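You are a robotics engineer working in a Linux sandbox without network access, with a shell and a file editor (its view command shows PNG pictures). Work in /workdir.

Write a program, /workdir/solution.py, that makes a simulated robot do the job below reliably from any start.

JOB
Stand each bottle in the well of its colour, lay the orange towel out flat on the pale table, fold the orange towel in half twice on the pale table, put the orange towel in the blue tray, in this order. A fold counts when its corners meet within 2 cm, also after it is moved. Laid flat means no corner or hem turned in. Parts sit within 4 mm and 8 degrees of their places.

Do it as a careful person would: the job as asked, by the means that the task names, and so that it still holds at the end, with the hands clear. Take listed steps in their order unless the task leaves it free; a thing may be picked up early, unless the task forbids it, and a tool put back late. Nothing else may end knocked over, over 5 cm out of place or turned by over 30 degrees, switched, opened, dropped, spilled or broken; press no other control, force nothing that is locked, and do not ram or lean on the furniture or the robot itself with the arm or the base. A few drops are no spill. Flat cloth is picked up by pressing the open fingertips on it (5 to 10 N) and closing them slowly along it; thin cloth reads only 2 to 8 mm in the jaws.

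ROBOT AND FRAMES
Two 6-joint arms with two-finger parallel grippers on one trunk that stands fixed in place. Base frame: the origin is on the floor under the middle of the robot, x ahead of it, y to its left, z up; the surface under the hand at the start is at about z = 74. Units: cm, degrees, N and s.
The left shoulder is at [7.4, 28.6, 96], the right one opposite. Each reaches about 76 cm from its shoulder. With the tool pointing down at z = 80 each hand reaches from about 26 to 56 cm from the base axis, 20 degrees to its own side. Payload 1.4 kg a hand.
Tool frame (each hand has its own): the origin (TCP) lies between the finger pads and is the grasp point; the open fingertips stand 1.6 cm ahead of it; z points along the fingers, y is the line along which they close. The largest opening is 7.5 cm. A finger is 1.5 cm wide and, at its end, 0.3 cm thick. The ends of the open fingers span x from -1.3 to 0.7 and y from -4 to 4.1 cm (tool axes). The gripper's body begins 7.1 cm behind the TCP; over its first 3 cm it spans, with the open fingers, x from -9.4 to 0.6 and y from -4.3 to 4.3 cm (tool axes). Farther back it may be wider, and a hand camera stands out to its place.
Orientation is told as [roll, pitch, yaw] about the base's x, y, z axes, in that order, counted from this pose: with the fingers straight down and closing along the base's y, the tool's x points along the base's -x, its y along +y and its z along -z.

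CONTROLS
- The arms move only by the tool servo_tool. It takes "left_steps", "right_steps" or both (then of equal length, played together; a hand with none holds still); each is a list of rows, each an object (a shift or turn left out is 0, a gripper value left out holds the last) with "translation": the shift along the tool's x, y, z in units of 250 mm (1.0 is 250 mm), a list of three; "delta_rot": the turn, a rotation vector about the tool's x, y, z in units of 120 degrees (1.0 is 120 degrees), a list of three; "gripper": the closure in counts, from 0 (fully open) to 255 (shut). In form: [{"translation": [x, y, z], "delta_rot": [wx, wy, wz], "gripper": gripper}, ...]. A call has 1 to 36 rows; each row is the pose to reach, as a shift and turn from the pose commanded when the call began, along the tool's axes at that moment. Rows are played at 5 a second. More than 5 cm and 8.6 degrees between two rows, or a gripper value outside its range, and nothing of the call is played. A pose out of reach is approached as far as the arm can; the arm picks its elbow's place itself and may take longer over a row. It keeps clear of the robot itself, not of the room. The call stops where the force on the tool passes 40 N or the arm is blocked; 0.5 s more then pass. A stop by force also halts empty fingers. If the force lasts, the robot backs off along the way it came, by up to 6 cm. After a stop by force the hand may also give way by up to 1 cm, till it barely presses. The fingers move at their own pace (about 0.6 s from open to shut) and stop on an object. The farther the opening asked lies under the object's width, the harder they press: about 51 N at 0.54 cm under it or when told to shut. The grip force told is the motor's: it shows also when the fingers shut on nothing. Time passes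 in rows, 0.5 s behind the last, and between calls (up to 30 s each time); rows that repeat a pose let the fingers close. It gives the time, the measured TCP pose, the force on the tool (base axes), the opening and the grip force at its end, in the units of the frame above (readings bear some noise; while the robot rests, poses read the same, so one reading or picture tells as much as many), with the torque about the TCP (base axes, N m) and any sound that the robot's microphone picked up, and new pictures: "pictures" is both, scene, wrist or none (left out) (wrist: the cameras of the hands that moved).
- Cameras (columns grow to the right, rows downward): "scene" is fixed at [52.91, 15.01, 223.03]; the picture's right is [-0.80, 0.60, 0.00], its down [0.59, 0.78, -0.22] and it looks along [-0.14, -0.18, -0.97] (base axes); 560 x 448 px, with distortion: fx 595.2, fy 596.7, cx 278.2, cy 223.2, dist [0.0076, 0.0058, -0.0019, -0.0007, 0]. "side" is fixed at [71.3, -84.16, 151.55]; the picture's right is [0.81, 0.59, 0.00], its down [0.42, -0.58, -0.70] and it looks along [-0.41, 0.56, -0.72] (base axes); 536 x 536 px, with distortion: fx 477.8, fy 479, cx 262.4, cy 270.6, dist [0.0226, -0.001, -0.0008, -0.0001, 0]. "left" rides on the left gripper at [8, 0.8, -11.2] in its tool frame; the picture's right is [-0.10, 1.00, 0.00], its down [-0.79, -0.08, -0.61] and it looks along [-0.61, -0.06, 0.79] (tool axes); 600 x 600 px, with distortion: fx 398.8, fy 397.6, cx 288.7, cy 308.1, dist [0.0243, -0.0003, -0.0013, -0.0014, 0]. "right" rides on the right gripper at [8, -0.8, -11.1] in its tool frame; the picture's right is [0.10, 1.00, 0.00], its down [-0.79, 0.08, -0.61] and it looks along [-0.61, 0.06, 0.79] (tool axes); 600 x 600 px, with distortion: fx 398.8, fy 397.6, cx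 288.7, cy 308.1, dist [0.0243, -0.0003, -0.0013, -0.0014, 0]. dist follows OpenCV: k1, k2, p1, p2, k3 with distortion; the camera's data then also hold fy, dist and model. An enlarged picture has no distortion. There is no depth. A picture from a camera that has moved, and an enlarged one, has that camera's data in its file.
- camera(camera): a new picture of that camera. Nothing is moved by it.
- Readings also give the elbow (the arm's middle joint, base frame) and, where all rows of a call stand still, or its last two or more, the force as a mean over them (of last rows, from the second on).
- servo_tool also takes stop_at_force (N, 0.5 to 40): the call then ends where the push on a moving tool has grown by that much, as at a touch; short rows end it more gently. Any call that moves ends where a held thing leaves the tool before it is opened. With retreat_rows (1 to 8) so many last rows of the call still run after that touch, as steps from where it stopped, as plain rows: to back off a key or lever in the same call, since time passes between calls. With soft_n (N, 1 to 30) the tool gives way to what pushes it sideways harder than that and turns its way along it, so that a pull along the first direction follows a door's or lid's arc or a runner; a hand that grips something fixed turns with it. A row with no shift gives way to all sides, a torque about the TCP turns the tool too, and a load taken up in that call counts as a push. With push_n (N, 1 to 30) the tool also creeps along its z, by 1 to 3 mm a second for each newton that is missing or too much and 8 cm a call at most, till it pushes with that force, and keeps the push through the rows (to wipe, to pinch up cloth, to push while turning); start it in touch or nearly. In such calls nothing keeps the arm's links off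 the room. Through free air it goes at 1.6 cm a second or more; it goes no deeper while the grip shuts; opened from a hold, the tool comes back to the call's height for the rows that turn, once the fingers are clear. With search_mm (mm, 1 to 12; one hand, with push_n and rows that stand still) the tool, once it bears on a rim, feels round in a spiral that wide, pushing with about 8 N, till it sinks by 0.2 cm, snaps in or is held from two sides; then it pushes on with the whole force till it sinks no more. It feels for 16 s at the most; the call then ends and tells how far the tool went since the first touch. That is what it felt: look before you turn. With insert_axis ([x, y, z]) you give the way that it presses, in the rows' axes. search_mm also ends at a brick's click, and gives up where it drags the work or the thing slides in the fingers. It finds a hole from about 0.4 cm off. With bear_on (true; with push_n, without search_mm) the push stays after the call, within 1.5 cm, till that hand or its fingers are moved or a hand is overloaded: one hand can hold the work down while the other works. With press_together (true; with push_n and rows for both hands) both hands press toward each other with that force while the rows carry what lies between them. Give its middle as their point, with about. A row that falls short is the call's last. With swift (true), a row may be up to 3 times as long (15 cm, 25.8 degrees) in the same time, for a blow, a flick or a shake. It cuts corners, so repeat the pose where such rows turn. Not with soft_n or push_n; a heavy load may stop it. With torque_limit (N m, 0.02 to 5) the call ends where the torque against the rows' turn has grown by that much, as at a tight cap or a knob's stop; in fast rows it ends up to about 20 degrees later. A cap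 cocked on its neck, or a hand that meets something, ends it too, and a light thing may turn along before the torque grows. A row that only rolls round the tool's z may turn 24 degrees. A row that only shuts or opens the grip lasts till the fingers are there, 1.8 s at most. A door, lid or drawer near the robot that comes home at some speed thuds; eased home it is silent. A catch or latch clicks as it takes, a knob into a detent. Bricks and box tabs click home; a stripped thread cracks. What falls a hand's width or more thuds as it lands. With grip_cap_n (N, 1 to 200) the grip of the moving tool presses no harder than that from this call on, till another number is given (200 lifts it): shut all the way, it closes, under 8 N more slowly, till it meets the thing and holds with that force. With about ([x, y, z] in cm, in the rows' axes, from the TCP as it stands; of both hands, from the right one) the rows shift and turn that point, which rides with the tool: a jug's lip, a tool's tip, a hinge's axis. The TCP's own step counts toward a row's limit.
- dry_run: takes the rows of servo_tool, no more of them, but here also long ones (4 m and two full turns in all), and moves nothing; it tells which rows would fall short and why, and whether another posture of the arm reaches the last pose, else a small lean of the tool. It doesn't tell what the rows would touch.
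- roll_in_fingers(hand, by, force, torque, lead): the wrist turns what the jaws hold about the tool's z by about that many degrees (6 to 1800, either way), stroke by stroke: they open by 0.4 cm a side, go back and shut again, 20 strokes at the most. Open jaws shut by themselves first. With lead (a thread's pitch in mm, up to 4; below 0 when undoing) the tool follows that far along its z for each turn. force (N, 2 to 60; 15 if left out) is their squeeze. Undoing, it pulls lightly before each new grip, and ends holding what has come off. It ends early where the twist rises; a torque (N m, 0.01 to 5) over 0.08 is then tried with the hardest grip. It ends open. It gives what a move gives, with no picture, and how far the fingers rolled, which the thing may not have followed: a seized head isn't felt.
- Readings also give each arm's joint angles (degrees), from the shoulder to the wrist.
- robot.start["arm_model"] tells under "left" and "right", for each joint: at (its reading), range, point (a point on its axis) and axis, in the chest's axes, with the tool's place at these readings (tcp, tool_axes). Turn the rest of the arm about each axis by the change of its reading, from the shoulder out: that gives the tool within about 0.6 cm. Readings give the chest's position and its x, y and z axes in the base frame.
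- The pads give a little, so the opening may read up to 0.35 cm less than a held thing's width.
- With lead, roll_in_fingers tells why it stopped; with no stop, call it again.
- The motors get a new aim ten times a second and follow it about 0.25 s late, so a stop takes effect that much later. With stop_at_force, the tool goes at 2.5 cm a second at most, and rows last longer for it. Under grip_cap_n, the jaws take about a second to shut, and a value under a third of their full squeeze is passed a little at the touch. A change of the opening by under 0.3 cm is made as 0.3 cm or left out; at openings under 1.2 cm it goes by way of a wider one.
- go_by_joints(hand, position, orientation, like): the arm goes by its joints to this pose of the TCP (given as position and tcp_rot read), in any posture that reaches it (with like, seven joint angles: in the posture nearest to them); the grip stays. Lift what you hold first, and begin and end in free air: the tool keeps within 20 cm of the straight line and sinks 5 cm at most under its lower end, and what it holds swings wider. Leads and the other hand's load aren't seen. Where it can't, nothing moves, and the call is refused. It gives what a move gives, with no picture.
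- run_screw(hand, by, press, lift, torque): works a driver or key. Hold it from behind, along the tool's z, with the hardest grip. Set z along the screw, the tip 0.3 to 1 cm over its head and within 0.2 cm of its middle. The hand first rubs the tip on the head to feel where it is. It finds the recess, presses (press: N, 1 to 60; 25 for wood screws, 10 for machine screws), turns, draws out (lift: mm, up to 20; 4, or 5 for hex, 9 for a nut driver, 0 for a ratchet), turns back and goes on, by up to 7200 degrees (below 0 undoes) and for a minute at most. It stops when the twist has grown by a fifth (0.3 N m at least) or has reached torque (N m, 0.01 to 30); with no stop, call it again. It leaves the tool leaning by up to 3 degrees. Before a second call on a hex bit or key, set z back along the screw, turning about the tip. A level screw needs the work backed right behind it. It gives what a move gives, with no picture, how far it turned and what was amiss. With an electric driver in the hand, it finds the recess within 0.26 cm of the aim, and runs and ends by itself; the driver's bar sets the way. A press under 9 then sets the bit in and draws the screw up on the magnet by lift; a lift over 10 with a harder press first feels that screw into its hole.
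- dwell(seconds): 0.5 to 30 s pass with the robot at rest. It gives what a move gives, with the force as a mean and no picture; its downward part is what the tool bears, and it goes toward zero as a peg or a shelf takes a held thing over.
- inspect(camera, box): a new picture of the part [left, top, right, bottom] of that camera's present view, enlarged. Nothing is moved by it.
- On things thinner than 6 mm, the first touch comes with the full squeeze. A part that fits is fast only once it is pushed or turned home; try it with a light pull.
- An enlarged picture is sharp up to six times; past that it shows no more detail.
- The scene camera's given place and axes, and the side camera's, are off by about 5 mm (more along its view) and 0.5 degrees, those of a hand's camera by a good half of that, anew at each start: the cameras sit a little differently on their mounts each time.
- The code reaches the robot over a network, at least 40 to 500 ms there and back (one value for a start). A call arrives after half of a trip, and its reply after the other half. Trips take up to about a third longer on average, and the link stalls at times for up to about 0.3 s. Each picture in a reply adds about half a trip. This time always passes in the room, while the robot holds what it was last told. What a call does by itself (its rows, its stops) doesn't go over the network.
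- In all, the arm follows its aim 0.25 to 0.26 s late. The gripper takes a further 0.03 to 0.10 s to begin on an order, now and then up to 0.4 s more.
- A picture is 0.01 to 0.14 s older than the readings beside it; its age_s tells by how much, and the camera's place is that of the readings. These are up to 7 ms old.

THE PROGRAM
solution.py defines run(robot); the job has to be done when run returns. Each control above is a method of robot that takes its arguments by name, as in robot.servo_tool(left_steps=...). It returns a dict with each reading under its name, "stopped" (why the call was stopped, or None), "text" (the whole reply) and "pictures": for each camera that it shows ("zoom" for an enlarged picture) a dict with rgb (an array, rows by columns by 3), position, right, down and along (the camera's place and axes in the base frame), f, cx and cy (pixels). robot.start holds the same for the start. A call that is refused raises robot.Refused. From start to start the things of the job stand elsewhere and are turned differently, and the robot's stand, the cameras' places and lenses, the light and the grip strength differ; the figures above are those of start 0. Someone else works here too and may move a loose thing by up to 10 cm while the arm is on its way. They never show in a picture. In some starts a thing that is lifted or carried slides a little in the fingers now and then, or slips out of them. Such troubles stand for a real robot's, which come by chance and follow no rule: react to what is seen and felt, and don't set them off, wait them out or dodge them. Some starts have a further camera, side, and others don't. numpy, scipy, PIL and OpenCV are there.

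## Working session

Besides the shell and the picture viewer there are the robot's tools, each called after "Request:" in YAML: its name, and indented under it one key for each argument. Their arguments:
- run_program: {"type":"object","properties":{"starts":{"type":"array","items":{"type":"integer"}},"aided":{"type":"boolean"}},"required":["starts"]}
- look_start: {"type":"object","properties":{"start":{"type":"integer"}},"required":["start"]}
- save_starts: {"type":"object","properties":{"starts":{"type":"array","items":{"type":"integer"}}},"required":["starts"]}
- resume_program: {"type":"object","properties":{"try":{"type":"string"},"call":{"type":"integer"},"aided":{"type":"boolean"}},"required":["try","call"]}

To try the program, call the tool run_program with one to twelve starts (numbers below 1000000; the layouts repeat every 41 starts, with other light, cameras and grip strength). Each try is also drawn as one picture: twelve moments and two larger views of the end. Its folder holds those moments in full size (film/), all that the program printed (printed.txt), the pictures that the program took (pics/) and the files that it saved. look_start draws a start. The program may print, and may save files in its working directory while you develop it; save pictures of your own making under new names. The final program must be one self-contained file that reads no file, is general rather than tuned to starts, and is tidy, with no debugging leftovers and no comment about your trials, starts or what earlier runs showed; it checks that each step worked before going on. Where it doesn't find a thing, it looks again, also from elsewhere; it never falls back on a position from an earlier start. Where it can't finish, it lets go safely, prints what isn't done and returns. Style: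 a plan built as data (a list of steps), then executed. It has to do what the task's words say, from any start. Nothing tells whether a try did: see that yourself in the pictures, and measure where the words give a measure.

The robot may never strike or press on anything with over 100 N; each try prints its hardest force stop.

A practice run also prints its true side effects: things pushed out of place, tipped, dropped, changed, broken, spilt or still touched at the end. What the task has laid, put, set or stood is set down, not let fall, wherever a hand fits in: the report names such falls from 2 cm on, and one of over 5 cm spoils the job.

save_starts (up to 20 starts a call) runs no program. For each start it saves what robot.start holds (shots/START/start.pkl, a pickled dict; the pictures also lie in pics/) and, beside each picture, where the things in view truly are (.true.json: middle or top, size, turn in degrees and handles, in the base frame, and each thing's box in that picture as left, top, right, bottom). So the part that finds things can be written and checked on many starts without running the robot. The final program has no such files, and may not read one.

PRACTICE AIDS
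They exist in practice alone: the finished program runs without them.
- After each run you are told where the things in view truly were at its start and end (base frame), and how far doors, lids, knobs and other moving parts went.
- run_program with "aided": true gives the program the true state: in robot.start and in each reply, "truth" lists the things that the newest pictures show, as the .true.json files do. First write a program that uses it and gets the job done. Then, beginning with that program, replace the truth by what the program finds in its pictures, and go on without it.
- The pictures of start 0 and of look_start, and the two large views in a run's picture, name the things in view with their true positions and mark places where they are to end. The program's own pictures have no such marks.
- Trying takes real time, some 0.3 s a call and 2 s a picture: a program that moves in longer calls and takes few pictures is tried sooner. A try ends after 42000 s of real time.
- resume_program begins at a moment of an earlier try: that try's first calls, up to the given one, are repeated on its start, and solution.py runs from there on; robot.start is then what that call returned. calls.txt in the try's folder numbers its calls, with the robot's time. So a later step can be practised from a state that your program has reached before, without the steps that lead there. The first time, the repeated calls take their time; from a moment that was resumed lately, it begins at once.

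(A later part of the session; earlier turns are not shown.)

```bash
cd /workdir && grep -n "def look" -A28 src/p1_base.py | sed -n 1,90p; grep -n "class View" -A45 src/p1_base.py; cat dev/f9.py
```

```text
389:    def look(self, points):
390-        """An enlarged scene picture that takes in these points."""
391-        px = self.scene.pixel(points)
392-        size = np.array(self.scene.rgb.shape[1::-1])
393-        span = size * np.clip((np.ptp(px, axis=0) / size).max(), 1 / 6, 1)
394-        corner = np.clip((px.min(0) + px.max(0) - span) / 2, 0, size - span)
395-        if span[0] > 0.9 * size[0]:
396-            picture = self.call("camera", camera="scene")["pictures"]["scene"]
397-        else:
398-            box = [int(v) for v in (*corner, *(corner + span))]
399-            picture = self.call("inspect", camera="scene", box=box)["pictures"]["zoom"]
400-        view = View.of(picture)
401-        view.pose, view.balance = self.scene.pose, self.balance["scene"]
402-        dbg_view(self, view, "scene")  #dbg
403-        return view
404-
405:    def look_around(self, centre, radius):
406-        return self.look(centre + circle(radius))
407-
408-    def hand_view(self, hand):
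409-        view = View.of(self.call("camera", camera=hand)["pictures"][hand])
410-        arm = self.arms[hand]
411-        view.pose, view.balance = arm.camera_pose(arm.read, arm.errors), self.balance[hand]
412-        dbg_view(self, view, hand)  #dbg
413-        return view
414-
415-    def commands(self, ways, speed):
416-        """For each hand, the poses to tell it row by row so that it passes its waypoints."""
417-        rows = {hand: [] for hand in ways}
418-        now = {hand: self.arms[hand].told for hand in ways}
419-
420-        def told(hand, goal, count):
421-            arm = self.arms[hand]
422-            return arm.between(now[hand], arm.command(goal), np.linspace(0, 1, count + 1))
423-
424-        def excess(leg):
425-            angles = norm(turn_vector(leg.R[:-1].transpose(0, 2, 1) @ leg.R[1:]))
426-            return max(norm(np.diff(leg.p, axis=0)).max() / min(speed / 5, 4.8), angles.max() / 8.3)
427-
428-        for goals in zip(*ways.values()):
429-            count = 12
430-            for attempt in range(6):
431-                legs = [told(hand, goal, count) for hand, goal in zip(ways, goals)]
432-                worst = max(map(excess, legs))
433-                if attempt and worst <= 1:
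290:class View:
291-    """A picture freed of distortion, with the pose of its camera."""
292-
293-    def __init__(self, rgb, K, pose):
294-        self.rgb, self.K, self.pose = rgb, K, pose
295-        self.balance = np.ones(3)
296-
297-    @classmethod
298-    def of(cls, picture):
299-        K = np.array([[picture["f"], 0, picture["cx"]],
300-                      [0, picture.get("fy", picture["f"]), picture["cy"]], [0, 0, 1]], float)
301-        rgb = np.ascontiguousarray(picture["rgb"], np.uint8)
302-        if picture.get("dist") is not None:
303-            rgb = cv2.undistort(rgb, K, np.array(picture["dist"], float))
304-        axes = np.array([picture[k] for k in ("right", "down", "along")], float).T
305-        return cls(rgb, K, Pose(np.array(picture["position"], float), axes))
306-
307-    def pixel(self, points):
308-        seen = local(self.pose, np.asarray(points, float)) @ self.K.T
309-        return seen[..., :2] / np.maximum(seen[..., 2:], 1e-3)
310-
311-    def ray(self, pixels):
312-        return at_height(pixels, 1) @ np.linalg.inv(self.K).T @ self.pose.R.T
313-
314-    def point(self, pixels, z):
315-        ray = self.ray(pixels)
316-        return self.pose.p + ray * (z - self.pose.p[2]) / np.minimum(ray[..., 2:], -1e-3)
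317-
318-    def table_points(self):
319-        return self.point(np.indices(self.rgb.shape[1::-1]).T, TABLE_Z)
320-
321-    def shows(self, points, border=0):
322-        px = self.pixel(points)
323-        return np.all((px >= border) & (px < np.array(self.rgb.shape[1::-1]) - 1 - border), -1)
324-
325-    def from_above(self, image, grid, z=TABLE_Z):
326-        """The image, as it falls on a grid at height z."""
327-        H = self.K @ self.pose.R.T @ np.c_[[0, grid.step, 0], [grid.step, 0, 0],
328-                                           grid.point([0, 0], z) - self.pose.p]
329-        flat = cv2.warpPerspective(image, H, grid.shape[::-1],
330-                                   flags=cv2.INTER_LINEAR | cv2.WARP_INVERSE_MAP)
331-        rows, columns = np.ogrid[:grid.shape[0], :grid.shape[1]]
332-        flat[H[2, 0] * columns + H[2, 1] * rows + H[2, 2] < 1] = 0
333-        return flat
334-
335-
#!/usr/bin/env python3
# f9.py RUNNO [v]: layers 2,3,4 relative to 1 (a = out over hems, b = out over open side), from fold 2 on; frame from the next TOWEL line / given facing
import sys,re,os,glob,numpy as np
np.set_printoptions(precision=1,suppress=True,linewidth=220,floatmode='fixed',sign=' ')
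V=len(sys.argv)>2
for d in sorted(glob.glob(f'/workdir/runs/{sys.argv[1]}*')):
    L=open(d+'/log.txt').read().split('\n');on=False;order=None;print(os.path.basename(d),*[l.split('VARIANT')[1] for l in L if 'VARIANT' in l]);tag=''
    for i,l in enumerate(L):
        if 'STEP fold the towel in half again' in l:
            on=True
            p=[k for k in L[:i] if 'TRUE' in k][-1]
            c=np.array(re.search(r'TRUE \[(.*?)\]',p)[1].split(),float).reshape(4,3)
            near=np.argsort(c[:,0])[:2];far=np.argsort(c[:,0])[2:]
            near=near[np.argsort(-c[near,2])];far=far[np.argsort(c[far,2])]
            order=list(far)+list(near);c=c0=c[order]
            print('    half  a12 %.1f b12 %.1f | a34 %.1f b34(unfolded) %.1f'%(c[0,1]-c[1,1],c[1,0]-c[0,0],c[3,1]-c[2,1],c[3,0]-c[2,0]))
        if 'STEP lay' in l: on=False
        if on and re.search('STEP|TROUBLE|pat ',l): tag+=' '+re.sub(r'^\[.*?\] ','',l)[:22]
        if on and 'TRUE' in l:
            c=np.array(re.search(r'TRUE \[(.*?)\]',l)[1].split(),float).reshape(4,3)[order]
            m=re.search(r'TOWEL area \S+ at \[(.*?)\] (\S+) sides \[(.*?)\] ragged (\S+)',L[i-1])
            if m and float(m[3].split()[1])>20 and float(m[3].split()[0])>20: print('    eased a12 %.1f b12 %.1f | a34 %.1f b34(unfolded) %.1f   moved'%(c[0,1]-c[1,1],c[1,0]-c[0,0],c[3,1]-c[2,1],c[3,0]-c[2,0]),*(c-c0));tag=''
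            elif m:
                mid=c.mean(0)[:2]-np.array(m[1].split(),float);ang=np.radians(float(m[2])+90*np.arange(4));D=np.c_[np.cos(ang),np.sin(ang)]
                a=D[(D@mid).argmax()];b=np.array([-a[1],a[0]]);r=c-c[0];q=np.c_[r[:,:2]@a,r[:,:2]@b,r[:,2]];dd=lambda i,j:np.hypot(*(q[i]-q[j])[:2])
                print('   ',l[:10],*q[1:],' 12 %.1f 34 %.1f 23 %.1f 14 %.1f |%.1f %.1f'%(dd(0,1),dd(2,3),dd(1,2),dd(0,3),dd(0,2),dd(1,3)),'sides',np.array(m[3].split(),float),tag);tag=''
            elif V: print('         ',l[:10],c[0]-[0,0,74],'raw',*(c[1:]-c[0]),tag);tag=''
```

```bash
cd /workdir && python3 - <<'E'
import sys; sys.path.insert(0,'dev')
from ed import *
fn('p8_towel','ease_top_layer','')
fn('p8_towel','is_eased','')
sub('p8_towel','TUNE = dict(ease=[(60, 1.5, 0)], stretch=0.6, bite=2.0, high=12, aside=0)','TUNE = dict(stretch=0.3, bite=2.0, high=12, aside=-0.5)')
sub('p8_towel','hems lie to the left','hems lie to the right')
sub('p8_towel','''(92, 80), (18.5, 15.5),
                [((7.5, aside), (-7.5, -aside))''','''(-92, -80), (18.5, 15.5),
                [((-7.5, aside), (7.5, -aside))''')
sub('p8_towel','over, span, room.laid, room.eased = partial(station, yaws), hand_span(rig) + 0.4, "folded", False','over, span, room.laid = partial(station, yaws), hand_span(rig) + 0.4, "folded"')
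sub('p8_towel','(-2.5, 2.8)','(-2.8, 2.5)')
sub('p8_towel','[-short, side * width / 2, 0]','[-short, side * width / 2 - 0.35, 0]')
sub('p8_towel','(0.5, 0.3))))','(0.2, 0.4))))')
sub('p4_see','self.cloth, self.eased = np.zeros((0, 3)), False','self.cloth = np.zeros((0, 3))')
sub('p9_job','''    eased = Step("ease the upper layer", ease_top_layer, is_eased, recover_towel, 10, halved)
''','')
sub('p9_job','recover_towel, 10, eased)','recover_towel, 10, halved)')
sub('p9_job','halved, eased, turned','halved, turned')
E
cat > src/tl.py <<'E'
def _corners(): return np.array(truth('orange towel')['own_corners'])
def half_state(R, name):
    c = _corners()
    (aL, bL), (aR, bR) = (((c[t] - c[b]) @ R)[:2] for t, b in _S['pairs'])
    dbg('LAY %-8s aL %.1f aR %.1f bL %.1f bR %.1f' % (name, aL, aR, bL, bR), 'z', c[np.ravel(_S['pairs']), 2] - 74, 'bottom', c[[b for t, b in _S['pairs']], :2].ravel())
    return np.array([aL, aR, bL, bR])
# (ahead, height, aside) ...
STRAIGHT = [(39, 23, 0), (37, 21.8, 0), (24, 15.3, 0)]
def oblique(d): return [(39, 23, -d / 2), (37, 21.8, -d / 3), (30, 18.3, d / 2), (24, 15.3, d / 2)]
PATTERNS = dict(
    base=dict(), oblL=dict(path=oblique(7)), oblR=dict(path=oblique(-7)),
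    latL=dict(path=[(39, 23, -3), (39, 21.8, -3), (38, 19.5, 3), (24, 15.3, 3)]),
    yawP=dict(splay=(25, -25)), yawM=dict(splay=(-25, 25)), roll=dict(roll=2.0), lean=dict(lean=(85, 50)), lean2=dict(lean=(55, 85)),
    twist=dict(twist=3.5), slack=dict(slack=3.0), base2=dict())
def lay(rig, lane, yaws, span, obstacles, name, first=()):
    p = dict(dict(path=STRAIGHT, splay=0, roll=0, lean=(85, 80), twist=0, slack=0), **PATTERNS[name])
    def at(ahead, height, aside, k=1):
        return station(yaws, shifted(lane, aside * lane.R[:, 1]), ahead + k * p['twist'] * np.r_[1, -1], height + k * p['roll'] * np.r_[1.5, -0.5],
                       np.sqrt(span ** 2 - 4 * k * k * (p['twist'] ** 2 + p['roll'] ** 2)) - k * p['slack'], p['splay'], 30 if np.isscalar(p['splay']) else 15, p['lean'])
    carry(rig, list(first or [at(32, 24, 0, 0)]) + [at(*p['path'][0])], obstacles, 9, speed=12, rest=4)
    hems = placed(lane, rectangle(16, 42) + [39, 0, 0])
    if name in ('base', 'yawP', 'yawM', 'base2', 'slack', 'lean2'): rig.look(hems); half_state(lane.R, '^' + name)
    carry(rig, [at(*place) for place in p['path'][1:-1]] + [at(*p['path'][-1], 0)], obstacles, 9, speed=6, rest=1)
    rig.look(hems)
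    return half_state(lane.R, name)
def halve_towel(rig, room):
    c = _corners(); o = np.argsort(c[:, 0]); near, far = (k[np.argsort(-c[k, 1])] for k in (o[:2], o[2:]))
    _S['pairs'] = list(zip(far, near)); dbg('PAIRS', *np.ravel(_S['pairs']))
    obstacles = room.obstacles()
    lane = plan_lane(obstacles)[1]
    yaws, line = take_middle(rig, room, lane)
    over, span, room.laid = partial(station, yaws), hand_span(rig) + 0.4, "folded"
    first, got = [over(line, 0, 12, span, 0, 25), over(line, 0, 23.5, span, 0, 25, 20)], {}
    for name in PATTERNS if room.tries['fold the towel in half'] == 1 else ['base']:
        try: got[name] = lay(rig, lane, yaws, span, obstacles, name, first)
        except Trouble as e:
            dbg('LAY', name, 'failed', e); check_hold(rig, HANDS)
        first = ()
    best = min(got, key=lambda n: np.sum((got[n] - [0, 0, 1.25, 1.25]) ** 2 * [0.3, 0.3, 1, 1]))
    dbg('LAY again', best)
    lay(rig, lane, yaws, span, obstacles, best)
    last = shifted(lane, PATTERNS[best].get('path', STRAIGHT)[-1][2] * lane.R[:, 1])
    carry(rig, [over(last, ahead, height, span, 0, 30, lean) for ahead, height, lean in LAYING_BACK[-1][2]], obstacles, 9, speed=12)
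    let_go(rig, dict.fromkeys(HANDS, -lane.R[:, 0]), obstacles)
    survey_towel(rig, room, 2 * LAYER)
    half_state(fit_sheet(room.towel).pose.R, 'END')
_flatten = flatten_towel
def flatten_towel(rig, room):
    if room.tries['fold the towel in half again'] or room.tries['fold the towel in half'] > 1: raise Capped
    _flatten(rig, room)
PICS=False;CAP=620
E
cat dev/build.py; cat dev/b1.py | head -30; cat dev/fake.py | head -60
```

```text
import sys,glob,re
src=''.join(open(f).read() for f in sorted(glob.glob('/workdir/src/p[0-9]*.py')))
if sys.argv[1:]==['final']:
    src=''.join(l for l in src.splitlines(True) if not l.rstrip().endswith('#dbg')).rstrip()+'\n'
else:
    open('/workdir/dev/sol.py','w').write(src+'\nimport sys\ndef dbg(*a):\n    if VERBOSE: print(*a)\nVERBOSE=False\ndef dbg_img(*a): pass\ndef dbg_view(*a): pass\ndef dbg_move(*a): pass\nPICS=False\n_true_towel=tuple\ndbg_lowest=dbg_cap=dbg_hold=dbg_side=dbg_towel=dbg_move\ndef truth(n): return None\ndef save_cal(r): pass\nnp.set_printoptions(precision=2,suppress=True,linewidth=200)\n')
    src+=open('/workdir/src/dbg.py').read()
    for t in sys.argv[1:]: src+=open(f'/workdir/src/{t}.py').read()
compile(src,'solution.py','exec')
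open('/workdir/solution.py','w').write(src);print(len(src.splitlines()),'lines')
# offline: bottle plans from truth on all saved starts
import sys,time; sys.path.insert(0,'/workdir/dev')
from fake import *
import common
def true_room(s):
    T=common.truth(s);room=Room();h=T['white bottle holder']
    room.holder=Holder(frame(np.array(h['centre'])+1.4*UP,h['yaw']),dict(zip(COLOURS,WELLS)))
    b=T['small project board'];room.board=frame(at_height(b['centre'],74),b['yaw'])
    v=View.of(load(s)['pictures']['scene']);v.balance=WOOD/wood_grain(v)[2];room.wall=find_wall(v)
    t=T.get('blue tray') or T.get('towel tray')
    if t: room.tray=frame(at_height(t.get('centre',t.get('top')),74),t['yaw']+90)
    for c in COLOURS:
        t=T.get(c+' treatment bottle')
        if not t: continue
        if t['centre'][2]>77: room.bottles[c]=frame(at_height(t['centre'],74.9),0)
        else:
            d=t['yaw']+90
            if heading(d)@(np.array(t['centre'])-b['centre'])<0: d+=180
            room.bottles[c]=lying_pose(at_height(t['centre'],74),d)
    return room
if __name__=='__main__':
    for s in map(int,sys.argv[1:]) if sys.argv[1:] else range(30):
        room=true_room(s);rig=Rig(Fake(s));out=[];t=time.time()
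        for c in bottle_order(room):
            if c not in room.bottles: continue
            for k in range(4):
                if stands(room.bottles[c]):
                    places=stacked([room.over_well(c,-WELL_DEPTH,y) for y in YAWS])
                    cost,tr=plan_transfer(rig,room,c,range(-40,41,10),YAWS,4.4,places);tag='I'
                else:
# offline stand-in for the robot: ideal servo, no physics
from sol import *
import sol,pickle
from common import load
class Fake:
    class Refused(Exception): pass
    def __init__(s,start): s.start=load(start);s.r={k:v for k,v in s.start.items() if k!='pictures'};s.t=0;s.hold=0.5
    def dwell(s,seconds): s.t+=seconds;return dict(s.r,stopped=None,text="",time=s.t)
    def servo_tool(s,**k):
        for h in HANDS:
            st=k.get(h+'_steps')
            if not st: continue
            assert len(st)<=36
            p=np.array(s.r[h+'_position'],float);R=turn('xyz',s.r[h+'_tcp_rot'])@FINGERS_DOWN;lp,lR=p,R
            for row in st:
                q,Q=p+R@np.array(row['translation'])*25,R@turn_by(np.array(row['delta_rot'])*120)
                assert norm(q-lp)<5 and norm(turn_vector(lR.T@Q))<8.6,(norm(q-lp),norm(turn_vector(lR.T@Q)))
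                j=inverse(h,Pose(q,Q));sl=np.minimum(j-JOINT_RANGE[:,0],JOINT_RANGE[:,1]-j).min();cl=clearance(h,Pose(q,Q),[],4.)
                if sl<-.5 or cl<-.2: print('  !!',h,q,j,'slack %.1f clear %.1f'%(sl,cl))
                lp,lR=q,Q
                if 'gripper' in row: s.r[h+'_grip_width']=max(s.hold,7.5*(1-row['gripper']/255))
            s.r[h+'_position']=lp;s.r[h+'_tcp_rot']=Rotation.from_matrix(lR@FINGERS_DOWN).as_euler('xyz',degrees=True);n=len(st)
        s.t+=n/5+.5
        return dict(s.r,stopped=None,text='',time=s.t)
```

```bash
cd /workdir && python3 dev/build.py tl && sed -e "s#^for s in map(int#exec(open('/workdir/src/tl.py').read().split('_flatten =')[0],vars(sol));sol._S={};sol._corners=lambda:np.array([[1,1,0],[1,0,0],[2,1,0],[2,0,0.]]);halve_towel=sol.halve_towel\nfor s in map(int#" -e "s#if a\[0\]=='ease': .*#if a[0]=='LAY': out.append(a[1])#" -e "s#room.towel=sheet(Pose(placed(lane,\[20.2,0,0\]),lane.R),44.8,29.8);#room.tries['fold the towel in half']=1;&#" dev/w1.py > dev/w4.py && export OMP_NUM_THREADS=1 && (ONLY=fold1 python3 dev/w4.py 1 10 2 13 3 9 > /tmp/a.txt 2>&1 & ONLY=fold1 python3 dev/w4.py 11 6 4 12 5 7 > /tmp/b.txt 2>&1; wait; cat /tmp/a.txt /tmp/b.txt | cut -c1-200 | head -60)
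```

```text
2675 lines
1 0 gap 5.9 [ 23.  -14.5] 0.0 [] 118s sim 4s cpu
10 0 gap 5.8 [23.  -9.5] 0.0 [] 117s sim 4s cpu
2 0 gap 4.5 [ 23.8 -13. ] -4.0 [] 130s sim 5s cpu
13 0 gap 4.7 [ 23.8 -12. ] -4.0 [] 122s sim 4s cpu
3 0 gap 4.1 [ 23.8 -16.5] -4.0 [] 122s sim 4s cpu
9 0 gap 5.8 [ 23.  -17.5] 0.0 [] 117s sim 4s cpu
11 0 gap 5.7 [ 23. -15.] 0.0 [] 118s sim 4s cpu
6 4.5 gap 4.8 [23.8 -6.5] -4.0 [] 118s sim 4s cpu
4 0 gap 5.8 [ 23. -12.] 0.0 [] 118s sim 4s cpu
12 6 gap 4.5 [ 23.8 -12.5] -4.0 [] 131s sim 6s cpu
5 6 gap 4.6 [ 23. -15.] 0.0 [] 122s sim 5s cpu
7 0 gap 5.7 [ 23. -11.] 0.0 [] 117s sim 4s cpu
```

Request:
run_program:
  starts: [1,10,2,13,3,9,11,6,4,12,5,7]
  aided: true

```text
start 1: the program ran to its end; ended at 628 s after 327 calls; force stops 0; side effects: none; picture: runs/071_start1/film.png
truly, at the start (base frame, cm): white bottle holder middle [42.2, 18.8, 76.3], turned 99.0 degrees; green treatment bottle middle [22.5, 14.3, 75.4], turned -95.0 degrees; blue treatment bottle middle [33.1, 31.7, 78.9], turned -95.0 degrees; yellow treatment bottle middle [32.4, 14.5, 78.9], turned 77.0 degrees; purple treatment bottle middle [23.4, 23.0, 75.4], turned -79.0 degrees; red treatment bottle middle [32.7, 26.5, 78.9], turned -95.0 degrees; orange towel middle [45.4, -12.2, 76.6], its own corners [[54.3, -11.2, 74.3], [49.4, -0.2, 74.3], [42.5, 0.2, 75.2], [36.4, -21.6, 74.3]], 23% lying open; pale table top [55.0, -29.2, 74.0], turned 90.0 degrees; towel tray top [41.8, -51.8, 74.4], turned -81.0 degrees; small project board middle [37.7, 20.8, 74.4], turned -95.0 degrees
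truly, at the end (base frame, cm): white bottle holder middle [42.3, 18.8, 76.3], turned 99.0 degrees; green treatment bottle middle [43.8, 9.4, 79.4], turned -141.0 degrees; blue treatment bottle middle [42.9, 14.0, 79.4], turned -86.0 degrees; yellow treatment bottle middle [42.4, 18.8, 79.4], turned 99.0 degrees; purple treatment bottle middle [41.6, 23.6, 79.4], turned 10.0 degrees; red treatment bottle middle [40.7, 28.4, 79.4], turned -87.0 degrees; orange towel middle [42.6, -50.1, 75.6], its own corners [[52.9, -44.9, 76.5], [53.0, -43.0, 74.7], [52.8, -42.0, 75.3], [53.0, -41.7, 76.3]], 27% lying open; pale table top [55.0, -29.2, 74.0], turned 90.0 degrees; towel tray top [41.8, -51.8, 74.4], turned -81.0 degrees; small project board middle [37.7, 20.8, 74.4], turned -95.0 degrees; blue tray middle [41.8, -51.8, 75.7], turned -81.0 degrees
The job is done.

start 10: the program ran to its end; ended at 580 s after 307 calls; force stops 0; side effects: none; picture: runs/071_start10/film.png
truly, at the start (base frame, cm): white bottle holder middle [45.3, 24.2, 76.3], turned -90.0 degrees; green treatment bottle middle [37.9, 16.4, 78.9], turned -61.0 degrees; blue treatment bottle middle [33.8, 26.9, 78.9], turned -10.0 degrees; yellow treatment bottle middle [26.3, 10.6, 75.5], turned 97.0 degrees; purple treatment bottle middle [26.3, 31.7, 75.4], turned -89.0 degrees; red treatment bottle middle [39.5, 25.5, 78.9], turned -164.0 degrees; orange towel middle [37.0, -18.4, 76.3], its own corners [[46.6, -17.7, 74.3], [39.5, -7.4, 74.3], [29.9, -6.1, 77.4], [27.7, -29.0, 74.5]], 30% lying open; pale table top [55.0, -29.2, 74.0], turned 90.0 degrees; towel tray top [43.9, -53.8, 74.4], turned -79.0 degrees; small project board middle [40.3, 24.2, 74.4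], turned -90.0 degrees; blue tray middle [43.9, -53.8, 75.7], turned -79.0 degrees
truly, at the end (base frame, cm): white bottle holder middle [45.3, 24.2, 76.3], turned -90.0 degrees; green treatment bottle middle [45.3, 33.6, 79.4], turned 30.0 degrees; blue treatment bottle middle [45.4, 29.0, 79.4], turned 4.0 degrees; yellow treatment bottle middle [45.4, 24.0, 79.4], turned 31.0 degrees; purple treatment bottle middle [45.3, 19.3, 79.4], turned 91.0 degrees; red treatment bottle middle [45.2, 14.4, 79.4], turned -149.0 degrees; orange towel middle [49.3, -10.5, 75.3], its own corners [[56.5, -19.6, 76.2], [56.3, -20.4, 74.3], [56.7, -21.0, 74.8], [59.0, -19.8, 75.0]], 28% lying open; pale table top [55.0, -29.2, 74.0], turned 90.0 degrees; towel tray top [43.9, -53.8, 74.4], turned -79.0 degrees; blue tray middle [43.9, -53.8, 75.7], turned -79.0 degrees; small project board middle [40.3, 24.2, 74.4], turned -90.0 degrees
capped

start 2: the program ran to its end; ended at 395 s after 248 calls; force stops 0; side effects: none; picture: runs/071_start2/film.png
truly, at the start (base frame, cm): white bottle holder middle [46.1, 17.3, 76.3], turned -96.0 degrees; green treatment bottle middle [37.7, 18.7, 78.9], turned -87.0 degrees; blue treatment bottle middle [24.8, 32.8, 75.4], turned -86.0 degrees; yellow treatment bottle middle [38.3, 9.1, 78.9], turned 84.0 degrees; purple treatment bottle middle [25.3, 23.3, 75.4], turned -92.0 degrees; red treatment bottle middle [44.6, 33.3, 78.9], turned -111.0 degrees; orange towel middle [39.8, -19.7, 76.1], its own corners [[49.2, -21.7, 74.3], [44.4, -11.1, 74.3], [38.6, -7.0, 76.5], [25.6, -27.2, 74.5]], 30% lying open; pale table top [55.0, -29.2, 74.0], turned 90.0 degrees; towel tray top [39.4, -49.1,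 74.4], turned -108.0 degrees; small project board middle [39.7, 21.2, 74.4], turned -86.0 degrees; blue tray middle [39.4, -49.1, 75.7], turned -108.0 degrees
truly, at the end (base frame, cm): white bottle holder middle [46.2, 17.3, 76.3], turned -96.0 degrees; green treatment bottle middle [47.1, 26.8, 79.4], turned -140.0 degrees; blue treatment bottle middle [46.6, 21.9, 79.4], turned 145.0 degrees; yellow treatment bottle middle [46.3, 17.3, 79.4], turned 25.0 degrees; purple treatment bottle middle [45.6, 12.6, 79.4], turned 24.0 degrees; red treatment bottle middle [45.4, 7.7, 79.4], turned -135.0 degrees; orange towel middle [39.8, -19.7, 76.1], its own corners [[49.2, -21.7, 74.3], [44.4, -11.1, 74.3], [38.6, -7.0, 76.5], [25.6, -27.2, 74.5]], 30% lying open; pale table top [55.0, -29.2, 74.0], turned 90.0 degrees; towel tray top [39.4, -49.1, 74.4], turned -108.0 degrees; blue tray middle [39.4, -49.1, 75.7], turned -108.0 degrees; small project board middle [39.8, 21.2, 74.4], turned -86.0 degrees
stand each bottle in its well: no grip takes the red bottle to its well
stand each bottle in its well: no grip takes the green bottle to its well
stand each bottle in its well: no grip takes the red bottle to its well
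stand each bottle in its well: no grip takes the red bottle to its well
stand each bottle in its well: no grip takes the red bottle to its well
stand each bottle in its well: no grip takes the red bottle to its well
stand each bottle in its well: no grip takes the red bottle to its well
stand each bottle in its well: no grip takes the red bottle to its well
stand each bottle in its well: no grip takes the red bottle to its well
stand each bottle in its well: no grip takes the red bottle to its well
stand each bottle in its well: no grip takes the red bottle to its well
stand each bottle in its well: no grip takes the red bottle to its well
stand each bottle in its well: no grip takes the red bottle to its well
stand each bottle in its well: no grip takes the red bottle to its well
stand each bottle in its well: no grip takes the red bottle to its well
stand each bottle in its well: no grip takes the red bottle to its well
stand each bottle in its well: no grip takes the red bottle to its well
stand each bottle in its well: no grip takes the red bottle to its well
stand each bottle in its well: no grip takes the red bottle to its well
stand each bottle in its well: no grip takes the red bottle to its well
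stand each bottle in its well: no grip takes the red bottle to its well
stand each bottle in its well: no grip takes the red bottle to its well
stand each bottle in its well: no grip takes the red bottle to its well
stand each bottle in its well: no grip takes the red bottle to its well
Not done: stand each bottle in its well; find the towel and the tray; make room for the towel; lay the towel out flat; fold the towel in half; turn the halved towel; fold the towel in half again; put the towel in the tray

start 13: the program ran to its end; ended at 631 s after 330 calls; force stops 0; side effects: drip towel is still touched; picture: runs/071_start13/film.png
truly, at the start (base frame, cm): white bottle holder middle [43.4, 20.4, 76.3], turned -91.0 degrees; green treatment bottle middle [34.6, 20.2, 78.9], turned -92.0 degrees; blue treatment bottle middle [24.7, 17.2, 75.4], turned 82.0 degrees; yellow treatment bottle middle [37.7, 25.5, 78.9], turned -84.0 degrees; purple treatment bottle middle [23.6, 27.2, 75.4], turned 89.0 degrees; red treatment bottle middle [29.8, 32.6, 78.9], turned 13.0 degrees; orange towel middle [43.4, -13.8, 76.3], its own corners [[53.1, -15.5, 74.3], [47.8, -4.5, 74.3], [40.6, -0.3, 75.6], [30.6, -23.1, 74.5]], 30% lying open; pale table top [55.0, -29.2, 74.0], turned 90.0 degrees; towel tray top [39.0, -45.3, 74.4], turned -96.0 degrees; small project board middle [38.4, 20.5, 74.4], turned -91.0 degrees; blue tray middle [39.0, -45.3, 75.7], turned -96.0 degrees
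truly, at the end (base frame, cm): white bottle holder middle [43.4, 20.4, 76.3], turned -91.0 degrees; green treatment bottle middle [43.7, 29.9, 79.4], turned -61.0 degrees; blue treatment bottle middle [43.7, 25.2, 79.4], turned 107.0 degrees; yellow treatment bottle middle [43.5, 20.2, 79.4], turned -85.0 degrees; purple treatment bottle middle [43.2, 15.7, 79.4], turned 9.0 degrees; red treatment bottle middle [43.1, 10.9, 79.4], turned -31.0 degrees; orange towel middle [32.2, -18.0, 75.7], its own corners [[31.1, -25.5, 74.3], [51.9, -17.6, 77.8], [33.0, -18.6, 74.3], [22.9, -13.9, 74.5]], 33% lying open; pale table top [55.0, -29.2, 74.0], turned 90.0 degrees; towel tray top [39.0, -45.3, 74.4], turned -96.0 degrees; blue tray middle [39.0, -45.3, 75.7], turned -96.0 degrees; small project board middle [38.4, 20.5, 74.4], turned -91.0 degrees
stand each bottle in its well: stopped in row 4 (left hand): the held thing left the tool; the commanded pose is now the measured one
capped

start 3: the program ran to its end; ended at 702 s after 351 calls; force stops 1, the hardest at 40 N; side effects: none; picture: runs/071_start3/film.png
truly, at the start (base frame, cm): white bottle holder middle [40.6, 24.0, 76.3], turned -78.0 degrees; green treatment bottle middle [36.4, 7.2, 78.9], turned 128.0 degrees; blue treatment bottle middle [28.3, 33.6, 75.4], turned -8.0 degrees; yellow treatment bottle middle [28.9, 14.8, 78.9], turned 100.0 degrees; purple treatment bottle middle [42.7, 7.7, 78.9], turned 132.0 degrees; red treatment bottle middle [30.5, 21.4, 78.9], turned -98.0 degrees; orange towel middle [38.9, -24.3, 76.2], its own corners [[48.3, -25.7, 74.3], [42.6, -15.4, 74.3], [36.8, -11.0, 74.3], [25.9, -32.5, 74.5]], 29% lying open; pale table top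 [55.0, -34.3, 74.0], turned 90.0 degrees; towel tray top [47.6, -54.4, 74.4], turned -116.0 degrees; small project board middle [35.2, 15.5, 74.4], turned -98.0 degrees; blue tray middle [47.6, -54.4, 75.7], turned -116.0 degrees
truly, at the end (base frame, cm): white bottle holder middle [40.0, 20.0, 76.3], turned -86.0 degrees; green treatment bottle middle [39.2, 29.7, 79.4], turned 164.0 degrees; blue treatment bottle middle [39.8, 24.8, 79.4], turned -101.0 degrees; yellow treatment bottle middle [39.8, 20.0, 79.4], turned 122.0 degrees; purple treatment bottle middle [40.4, 15.4, 79.4], turned 128.0 degrees; red treatment bottle middle [31.3, 8.8, 78.9], turned 168.0 degrees; orange towel middle [52.1, -15.2, 74.5], its own corners [[34.4, -31.4, 74.3], [31.3, -1.7, 74.3], [65.3, -0.7, 74.3], [66.8, -28.4, 75.5]], 74% lying open; pale table top [55.0, -34.3, 74.0], turned 90.0 degrees; towel tray top [47.6, -54.4, 74.4], turned -116.0 degrees; small project board middle [35.2, 15.5, 74.4], turned -98.0 degrees
stand each bottle in its well: stopped in row 3 (left hand): the held thing left the tool; the commanded pose is now the measured one
stand each bottle in its well: the red bottle is not where it was
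stand each bottle in its well: the red bottle is not where it was
lay the towel out flat: stopped in row 27 (left hand): the force on the tool passed its limit at 40 N (the readings are from after the stop); the commanded pose is now the measured one
capped

start 9: the program ran to its end; ended at 655 s after 295 calls; force stops 0; side effects: drip towel is still touched; picture: runs/071_start9/film.png
truly, at the start (base frame, cm): white bottle holder middle [39.9, 16.7, 76.3], turned -88.0 degrees; green treatment bottle middle [29.6, 11.1, 78.9], turned -88.0 degrees; blue treatment bottle middle [25.7, 20.1, 78.9], turned -21.0 degrees; yellow treatment bottle middle [30.8, 3.9, 78.9], turned 156.0 degrees; purple treatment bottle middle [31.0, 19.9, 78.9], turned 99.0 degrees; red treatment bottle middle [20.6, 8.6, 75.4], turned 91.0 degrees; orange towel middle [32.2, -23.2, 76.2], its own corners [[41.1, -23.7, 74.3], [34.7, -13.2, 74.3], [26.4, -10.9, 77.2], [22.1, -33.0, 74.3]], 29% lying open; pale table top [50.0, -34.3, 74.0], turned 90.0 degrees; towel tray top [37.1, -58.0, 74.4], turned -65.0 degrees; small project board middle [34.9, 16.5, 74.4], turned -88.0 degrees; blue tray middle [37.1, -58.0, 75.7], turned -65.0 degrees
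truly, at the end (base frame, cm): white bottle holder middle [39.9, 16.6, 76.3], turned -88.0 degrees; green treatment bottle middle [39.7, 26.0, 79.4], turned -55.0 degrees; blue treatment bottle middle [39.9, 21.4, 79.4], turned -3.0 degrees; yellow treatment bottle middle [40.0, 16.4, 79.4], turned -127.0 degrees; purple treatment bottle middle [40.0, 11.7, 79.4], turned 97.0 degrees; red treatment bottle middle [40.1, 7.1, 79.4], turned -43.0 degrees; orange towel middle [45.4, -32.9, 76.2], its own corners [[50.5, -24.1, 74.3], [41.9, -25.5, 74.3], [56.3, -30.0, 77.7], [41.7, -36.1, 77.4]], 32% lying open; pale table top [50.0, -34.3, 74.0], turned 90.0 degrees; towel tray top [37.1, -58.0, 74.4], turned -65.0 degrees; blue tray middle [37.1, -58.0, 75.7], turned -65.0 degrees
lay the towel out flat: no tip of the towel is in reach
lay the towel out flat: out of reach
capped

start 11: the program ran to its end; ended at 516 s after 277 calls; force stops 0; side effects: none; picture: runs/071_start11/film.png
truly, at the start (base frame, cm): white bottle holder middle [42.6, 19.4, 76.3], turned -87.0 degrees; green treatment bottle middle [28.9, 15.6, 78.9], turned -141.0 degrees; blue treatment bottle middle [31.6, 30.8, 78.9], turned 25.0 degrees; yellow treatment bottle middle [32.7, 8.4, 78.9], turned -87.0 degrees; purple treatment bottle middle [36.7, 17.8, 78.9], turned 15.0 degrees; red treatment bottle middle [30.2, 23.9, 78.9], turned 21.0 degrees; orange towel middle [38.7, -17.5, 76.5], its own corners [[47.2, -16.7, 74.3], [39.1, -7.1, 74.3], [38.0, -8.1, 76.3], [30.3, -28.1, 74.3]], 23% lying open; pale table top [55.0, -29.2, 74.0], turned 90.0 degrees; towel tray top [48.2, -51.1, 74.4], turned -78.0 degrees; small project board middle [37.6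, 19.1, 74.4], turned -87.0 degrees
truly, at the end (base frame, cm): white bottle holder middle [42.6, 19.4, 76.3], turned -87.0 degrees; green treatment bottle middle [42.2, 28.8, 79.4], turned -108.0 degrees; blue treatment bottle middle [42.4, 24.0, 79.4], turned 18.0 degrees; yellow treatment bottle middle [42.6, 19.2, 79.4], turned -38.0 degrees; purple treatment bottle middle [42.7, 14.4, 79.4], turned 79.0 degrees; red treatment bottle middle [43.2, 10.0, 79.4], turned -4.0 degrees; orange towel middle [49.7, -50.9, 75.6], its own corners [[60.7, -45.9, 76.6], [59.5, -43.8, 74.7], [59.8, -43.3, 75.2], [60.5, -43.1, 76.3]], 27% lying open; pale table top [55.0, -29.2, 74.0], turned 90.0 degrees; towel tray top [48.2, -51.1, 74.4], turned -78.0 degrees; small project board middle [37.6, 19.1, 74.4], turned -87.0 degrees
The job is done.

start 6: the program ran to its end; ended at 685 s after 395 calls; force stops 1, the hardest at 43 N; side effects: none; picture: runs/071_start6/film.png
truly, at the start (base frame, cm): white bottle holder middle [46.3, 24.2, 76.3], turned 96.0 degrees; green treatment bottle middle [36.6, 36.8, 78.9], turned 87.0 degrees; blue treatment bottle middle [36.1, 49.4, 75.5], turned 172.0 degrees; yellow treatment bottle middle [35.8, 21.3, 78.9], turned -87.0 degrees; purple treatment bottle middle [44.2, 42.6, 78.9], turned 178.0 degrees; red treatment bottle middle [37.2, 43.8, 78.9], turned -112.0 degrees; orange towel middle [46.3, -8.6, 76.3], its own corners [[55.5, -7.9, 74.3], [47.2, 1.2, 74.3], [38.4, 1.6, 78.1], [38.9, -21.4, 74.4]], 27% lying open; pale table top [55.0, -19.2, 74.0], turned 90.0 degrees; towel tray top [45.7, -39.9, 74.4], turned -110.0 degrees; small project board middle [40.7, 32.0, 74.4], turned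 -87.0 degrees; blue tray middle [45.7, -39.9, 75.7], turned -110.0 degrees
truly, at the end (base frame, cm): white bottle holder middle [46.3, 24.2, 76.3], turned 96.0 degrees; green treatment bottle middle [47.4, 14.5, 79.4], turned 64.0 degrees; blue treatment bottle middle [46.7, 19.4, 79.4], turned -115.0 degrees; yellow treatment bottle middle [46.2, 24.3, 79.4], turned -69.0 degrees; purple treatment bottle middle [45.9, 29.1, 79.4], turned 125.0 degrees; red treatment bottle middle [45.2, 33.8, 79.4], turned -117.0 degrees; orange towel middle [51.9, -39.3, 75.6], its own corners [[62.2, -39.2, 76.6], [64.0, -38.8, 74.7], [64.6, -38.0, 75.2], [64.8, -37.8, 76.4]], 27% lying open; pale table top [55.0, -19.2, 74.0], turned 90.0 degrees; towel tray top [49.2, -39.2, 74.4], turned -111.0 degrees; blue tray middle [49.2, -39.2, 75.7], turned -111.0 degrees; small project board middle [40.7, 32.0, 74.4], turned -87.0 degrees; folded teal t-shirt middle [37.9, -81.9, 76.9], turned -89.0 degrees; folded teal t-shirt middle [39.6, -81.4, 74.9], turned -91.0 degrees
stand each bottle in its well: stopped in row 3 (left hand): the held thing left the tool; the commanded pose is now the measured one
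lay the towel out flat: stopped in row 3 (right hand): the force on the tool passed its limit at 43 N (the readings are from after the stop); the commanded pose is now the measured one
The job is done.

start 4: the program ran to its end; ended at 599 s after 344 calls; force stops 0; side effects: none; picture: runs/071_start4/film.png
truly, at the start (base frame, cm): white bottle holder middle [44.4, 22.1, 76.3], turned -88.0 degrees; green treatment bottle middle [30.7, 33.8, 78.9], turned -176.0 degrees; blue treatment bottle middle [37.3, 33.7, 78.9], turned 178.0 degrees; yellow treatment bottle middle [25.8, 12.1, 75.4], turned -90.0 degrees; purple treatment bottle middle [25.0, 21.0, 75.4], turned -89.0 degrees; red treatment bottle middle [38.7, 18.8, 78.9], turned 2.0 degrees; orange towel middle [48.8, -18.5, 76.2], its own corners [[57.8, -18.0, 74.3], [49.9, -8.6, 74.3], [44.1, -5.4, 75.5], [37.6, -28.9, 74.5]], 30% lying open; pale table top [55.0, -29.2, 74.0], turned 90.0 degrees; towel tray top [39.5, -53.4, 74.4], turned -112.0 degrees; small project board middle [39.4, 22.0, 74.4], turned -88.0 degrees
truly, at the end (base frame, cm): white bottle holder middle [44.4, 22.0, 76.3], turned -88.0 degrees; green treatment bottle middle [43.9, 31.6, 79.4], turned -175.0 degrees; blue treatment bottle middle [44.4, 26.9, 79.4], turned 163.0 degrees; yellow treatment bottle middle [44.4, 22.2, 79.4], turned 106.0 degrees; purple treatment bottle middle [44.7, 17.3, 79.4], turned 152.0 degrees; red treatment bottle middle [44.6, 12.5, 79.4], turned 33.0 degrees; orange towel middle [39.4, -52.1, 75.6], its own corners [[50.8, -48.8, 76.7], [51.2, -48.2, 74.8], [51.4, -47.2, 75.4], [51.3, -46.6, 76.6]], 27% lying open; pale table top [55.0, -29.2, 74.0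], turned 90.0 degrees; towel tray top [39.5, -53.4, 74.4], turned -112.0 degrees; blue tray middle [39.5, -53.4, 75.7], turned -112.0 degrees; small project board middle [39.4, 21.9, 74.4], turned -88.0 degrees
The job is done.

start 12: the program ran to its end; ended at 688 s after 371 calls; force stops 0; side effects: towel tray was pushed out of place; drip towel is still touched; picture: runs/071_start12/film.png
truly, at the start (base frame, cm): white bottle holder middle [44.7, 19.0, 76.3], turned -92.0 degrees; green treatment bottle middle [34.0, 14.2, 78.9], turned -92.0 degrees; blue treatment bottle middle [35.8, 36.8, 75.4], turned -174.0 degrees; yellow treatment bottle middle [33.8, 9.0, 78.9], turned -92.0 degrees; purple treatment bottle middle [34.2, 19.4, 78.9], turned -92.0 degrees; red treatment bottle middle [25.9, 32.1, 75.4], turned -93.0 degrees; orange towel middle [43.6, -19.0, 76.2], its own corners [[52.9, -18.7, 74.3], [46.9, -7.7, 74.3], [40.5, -5.7, 74.7], [32.1, -26.5, 74.5]], 29% lying open; pale table top [55.0, -29.2, 74.0], turned 90.0 degrees; towel tray top [37.3, -43.7, 74.4], turned -111.0 degrees; blue tray middle [37.3, -43.7, 75.7], turned -111.0 degrees; small project board middle [39.7, 19.2, 74.4], turned -92.0 degrees
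truly, at the end (base frame, cm): white bottle holder middle [44.7, 19.0, 76.3], turned -92.0 degrees; green treatment bottle middle [45.1, 28.6, 79.4], turned -65.0 degrees; blue treatment bottle middle [44.8, 23.7, 79.4], turned 12.0 degrees; yellow treatment bottle middle [44.8, 18.8, 79.4], turned 25.0 degrees; purple treatment bottle middle [44.6, 14.0, 79.4], turned -80.0 degrees; red treatment bottle middle [44.2, 9.6, 79.4], turned 162.0 degrees; orange towel middle [19.1, -80.2, 99.0], its own corners [[26.5, -77.6, 96.1], [25.7, -75.5, 84.1], [8.6, -75.6, 96.8], [9.5, -73.7, 86.7]], 14% lying open; pale table top [55.0, -29.2, 74.0], turned 90.0 degrees; towel tray top [35.0, -49.0, 74.4], turned -111.0 degrees; blue tray middle [35.0, -49.0, 75.7], turned -111.0 degrees; folded teal t-shirt middle [37.9, -91.9, 76.9], turned -89.0 degrees; folded teal t-shirt middle [39.6, -91.4, 74.9], turned -91.0 degrees; small project board middle [39.7, 19.2, 74.4], turned -92.0 degrees
stand each bottle in its well: the red bottle is not where it was
stand each bottle in its well: the red bottle is not where it was
stand each bottle in its well: the red bottle is not where it was
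stand each bottle in its well: the red bottle is not where it was
stand each bottle in its well: the red bottle is not where it was
stand each bottle in its well: the red bottle is not where it was
stand each bottle in its well: the red bottle is not where it was
lay the towel out flat: stopped in row 36 (right hand): the arm was blocked; the commanded pose is now the measured one
lay the towel out flat: the orange towel is not in sight
lay the towel out flat: the orange towel is not in sight
lay the towel out flat: the orange towel is not in sight
lay the towel out flat: the right hand holds no cloth
lay the towel out flat: the right hand holds no cloth
lay the towel out flat: the orange towel is not in sight
lay the towel out flat: the orange towel is not in sight
lay the towel out flat: the orange towel is not in sight
lay the towel out flat: the right hand holds no cloth
lay the towel out flat: the orange towel is not in sight
lay the towel out flat: the orange towel is not in sight
lay the towel out flat: the orange towel is not in sight
lay the towel out flat: the right hand holds no cloth
lay the towel out flat: the orange towel is not in sight
lay the towel out flat: the orange towel is not in sight
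lay the towel out flat: the orange towel is not in sight
lay the towel out flat: the right hand holds no cloth
lay the towel out flat: the orange towel is not in sight
lay the towel out flat: the orange towel is not in sight
lay the towel out flat: the orange towel is not in sight
lay the towel out flat: the right hand holds no cloth
lay the towel out flat: the orange towel is not in sight
lay the towel out flat: the orange towel is not in sight
lay the towel out flat: the orange towel is not in sight
lay the towel out flat: the right hand holds no cloth
lay the towel out flat: the orange towel is not in sight
lay the towel out flat: the orange towel is not in sight
lay the towel out flat: the orange towel is not in sight
capped

start 5: the program ran to its end; ended at 661 s after 342 calls; force stops 0; side effects: none; picture: runs/071_start5/film.png
truly, at the start (base frame, cm): white bottle holder middle [46.7, 17.2, 76.3], turned 84.0 degrees; green treatment bottle middle [37.3, 15.7, 78.9], turned -4.0 degrees; blue treatment bottle middle [29.0, 34.2, 78.9], turned 99.0 degrees; yellow treatment bottle middle [23.8, 18.9, 75.4], turned 87.0 degrees; purple treatment bottle middle [32.3, 5.8, 75.4], turned 1.0 degrees; red treatment bottle middle [22.9, 27.0, 75.4], turned -88.0 degrees; orange towel middle [43.9, -14.3, 76.3], its own corners [[53.4, -16.0, 74.3], [47.9, -5.4, 74.3], [41.7, -1.5, 74.3], [32.6, -25.2, 74.4]], 29% lying open; pale table top [55.0, -29.2, 74.0], turned 90.0 degrees; towel tray top [40.7, -42.1, 74.4], turned -84.0 degrees; small project board middle [38.2, 22.9, 74.4], turned -89.0 degrees; blue tray middle [40.7, -42.1, 75.7], turned -84.0 degrees
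truly, at the end (base frame, cm): white bottle holder middle [48.2, 8.4, 76.2], turned 121.0 degrees; green treatment bottle middle [53.0, 0.2, 78.7], turned 16.0 degrees; blue treatment bottle middle [50.4, 4.2, 79.0], turned 105.0 degrees; yellow treatment bottle middle [48.1, 8.3, 79.3], turned 109.0 degrees; purple treatment bottle middle [45.6, 12.3, 79.6], turned -44.0 degrees; red treatment bottle middle [43.2, 16.3, 79.8], turned -102.0 degrees; orange towel middle [37.9, -14.2, 74.6], its own corners [[26.6, -27.4, 74.3], [54.9, -18.7, 74.4], [55.6, -19.1, 75.0], [27.9, -28.4, 74.3]], 50% lying open; pale table top [55.0, -29.2, 74.0], turned 90.0 degrees; towel tray top [40.7, -42.6, 74.4], turned -85.0 degrees; small project board middle [38.2, 22.9, 74.4], turned -89.0 degrees; blue tray middle [40.7, -42.6, 75.7], turned -85.0 degrees
fold the towel in half again: the towel's corners are out of reach
fold the towel in half again: the towel's corners are out of reach
fold the towel in half again: the towel's corners are out of reach
fold the towel in half again: the towel's corners are out of reach
fold the towel in half again: the towel's corners are out of reach
fold the towel in half again: the towel's corners are out of reach
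fold the towel in half again: the towel's corners are out of reach
fold the towel in half again: the towel's corners are out of reach
Not done: fold the towel in half again; put the towel in the tray

start 7: the program ran to its end; ended at 765 s after 382 calls; force stops 0; side effects: none; picture: runs/071_start7/film.png
truly, at the start (base frame, cm): white bottle holder middle [42.7, 35.1, 76.3], turned -106.0 degrees; green treatment bottle middle [45.7, 15.0, 78.9], turned -13.0 degrees; blue treatment bottle middle [23.2, 35.1, 75.4], turned -89.0 degrees; yellow treatment bottle middle [23.2, 19.1, 75.4], turned 93.0 degrees; purple treatment bottle middle [34.3, 10.3, 78.9], turned -41.0 degrees; red treatment bottle middle [32.0, 28.0, 78.9], turned -87.0 degrees; orange towel middle [42.6, -12.8, 76.1], its own corners [[52.1, -14.5, 74.3], [46.8, -3.7, 74.3], [40.5, 0.1, 76.6], [30.2, -21.7, 74.5]], 30% lying open; pale table top [55.0, -29.2, 74.0], turned 90.0 degrees; towel tray top [38.4, -48.6, 74.4], turned -89.0 degrees; small project board middle [37.8, 23.1, 74.4], turned -87.0 degrees; blue tray middle [38.4, -48.6, 75.7], turned -89.0 degrees
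truly, at the end (base frame, cm): white bottle holder middle [42.7, 35.2, 76.3], turned -105.0 degrees; green treatment bottle middle [45.3, 44.6, 79.4], turned 32.0 degrees; blue treatment bottle middle [44.0, 39.6, 79.4], turned -121.0 degrees; yellow treatment bottle middle [42.9, 35.3, 79.4], turned -77.0 degrees; purple treatment bottle middle [41.5, 30.4, 79.4], turned -12.0 degrees; red treatment bottle middle [40.3, 26.0, 79.4], turned -87.0 degrees; orange towel middle [39.0, -49.0, 75.7], its own corners [[50.7, -42.5, 76.3], [50.3, -42.4, 75.2], [50.0, -42.9, 74.7], [49.3, -45.9, 77.7]], 27% lying open; pale table top [55.0, -29.2, 74.0], turned 90.0 degrees; towel tray top [38.4, -48.6, 74.4], turned -89.0 degrees; blue tray middle [38.4, -48.6, 75.7], turned -89.0 degrees; small project board middle [38.2, 23.1, 74.4], turned -86.0 degrees
stand each bottle in its well: stopped in row 4 (left hand): the held thing left the tool; the commanded pose is now the measured one
stand each bottle in its well: stopped in row 4 (left hand): the held thing left the tool; the commanded pose is now the measured one
stand each bottle in its well: no grip takes the green bottle to its well
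The job is done.
```

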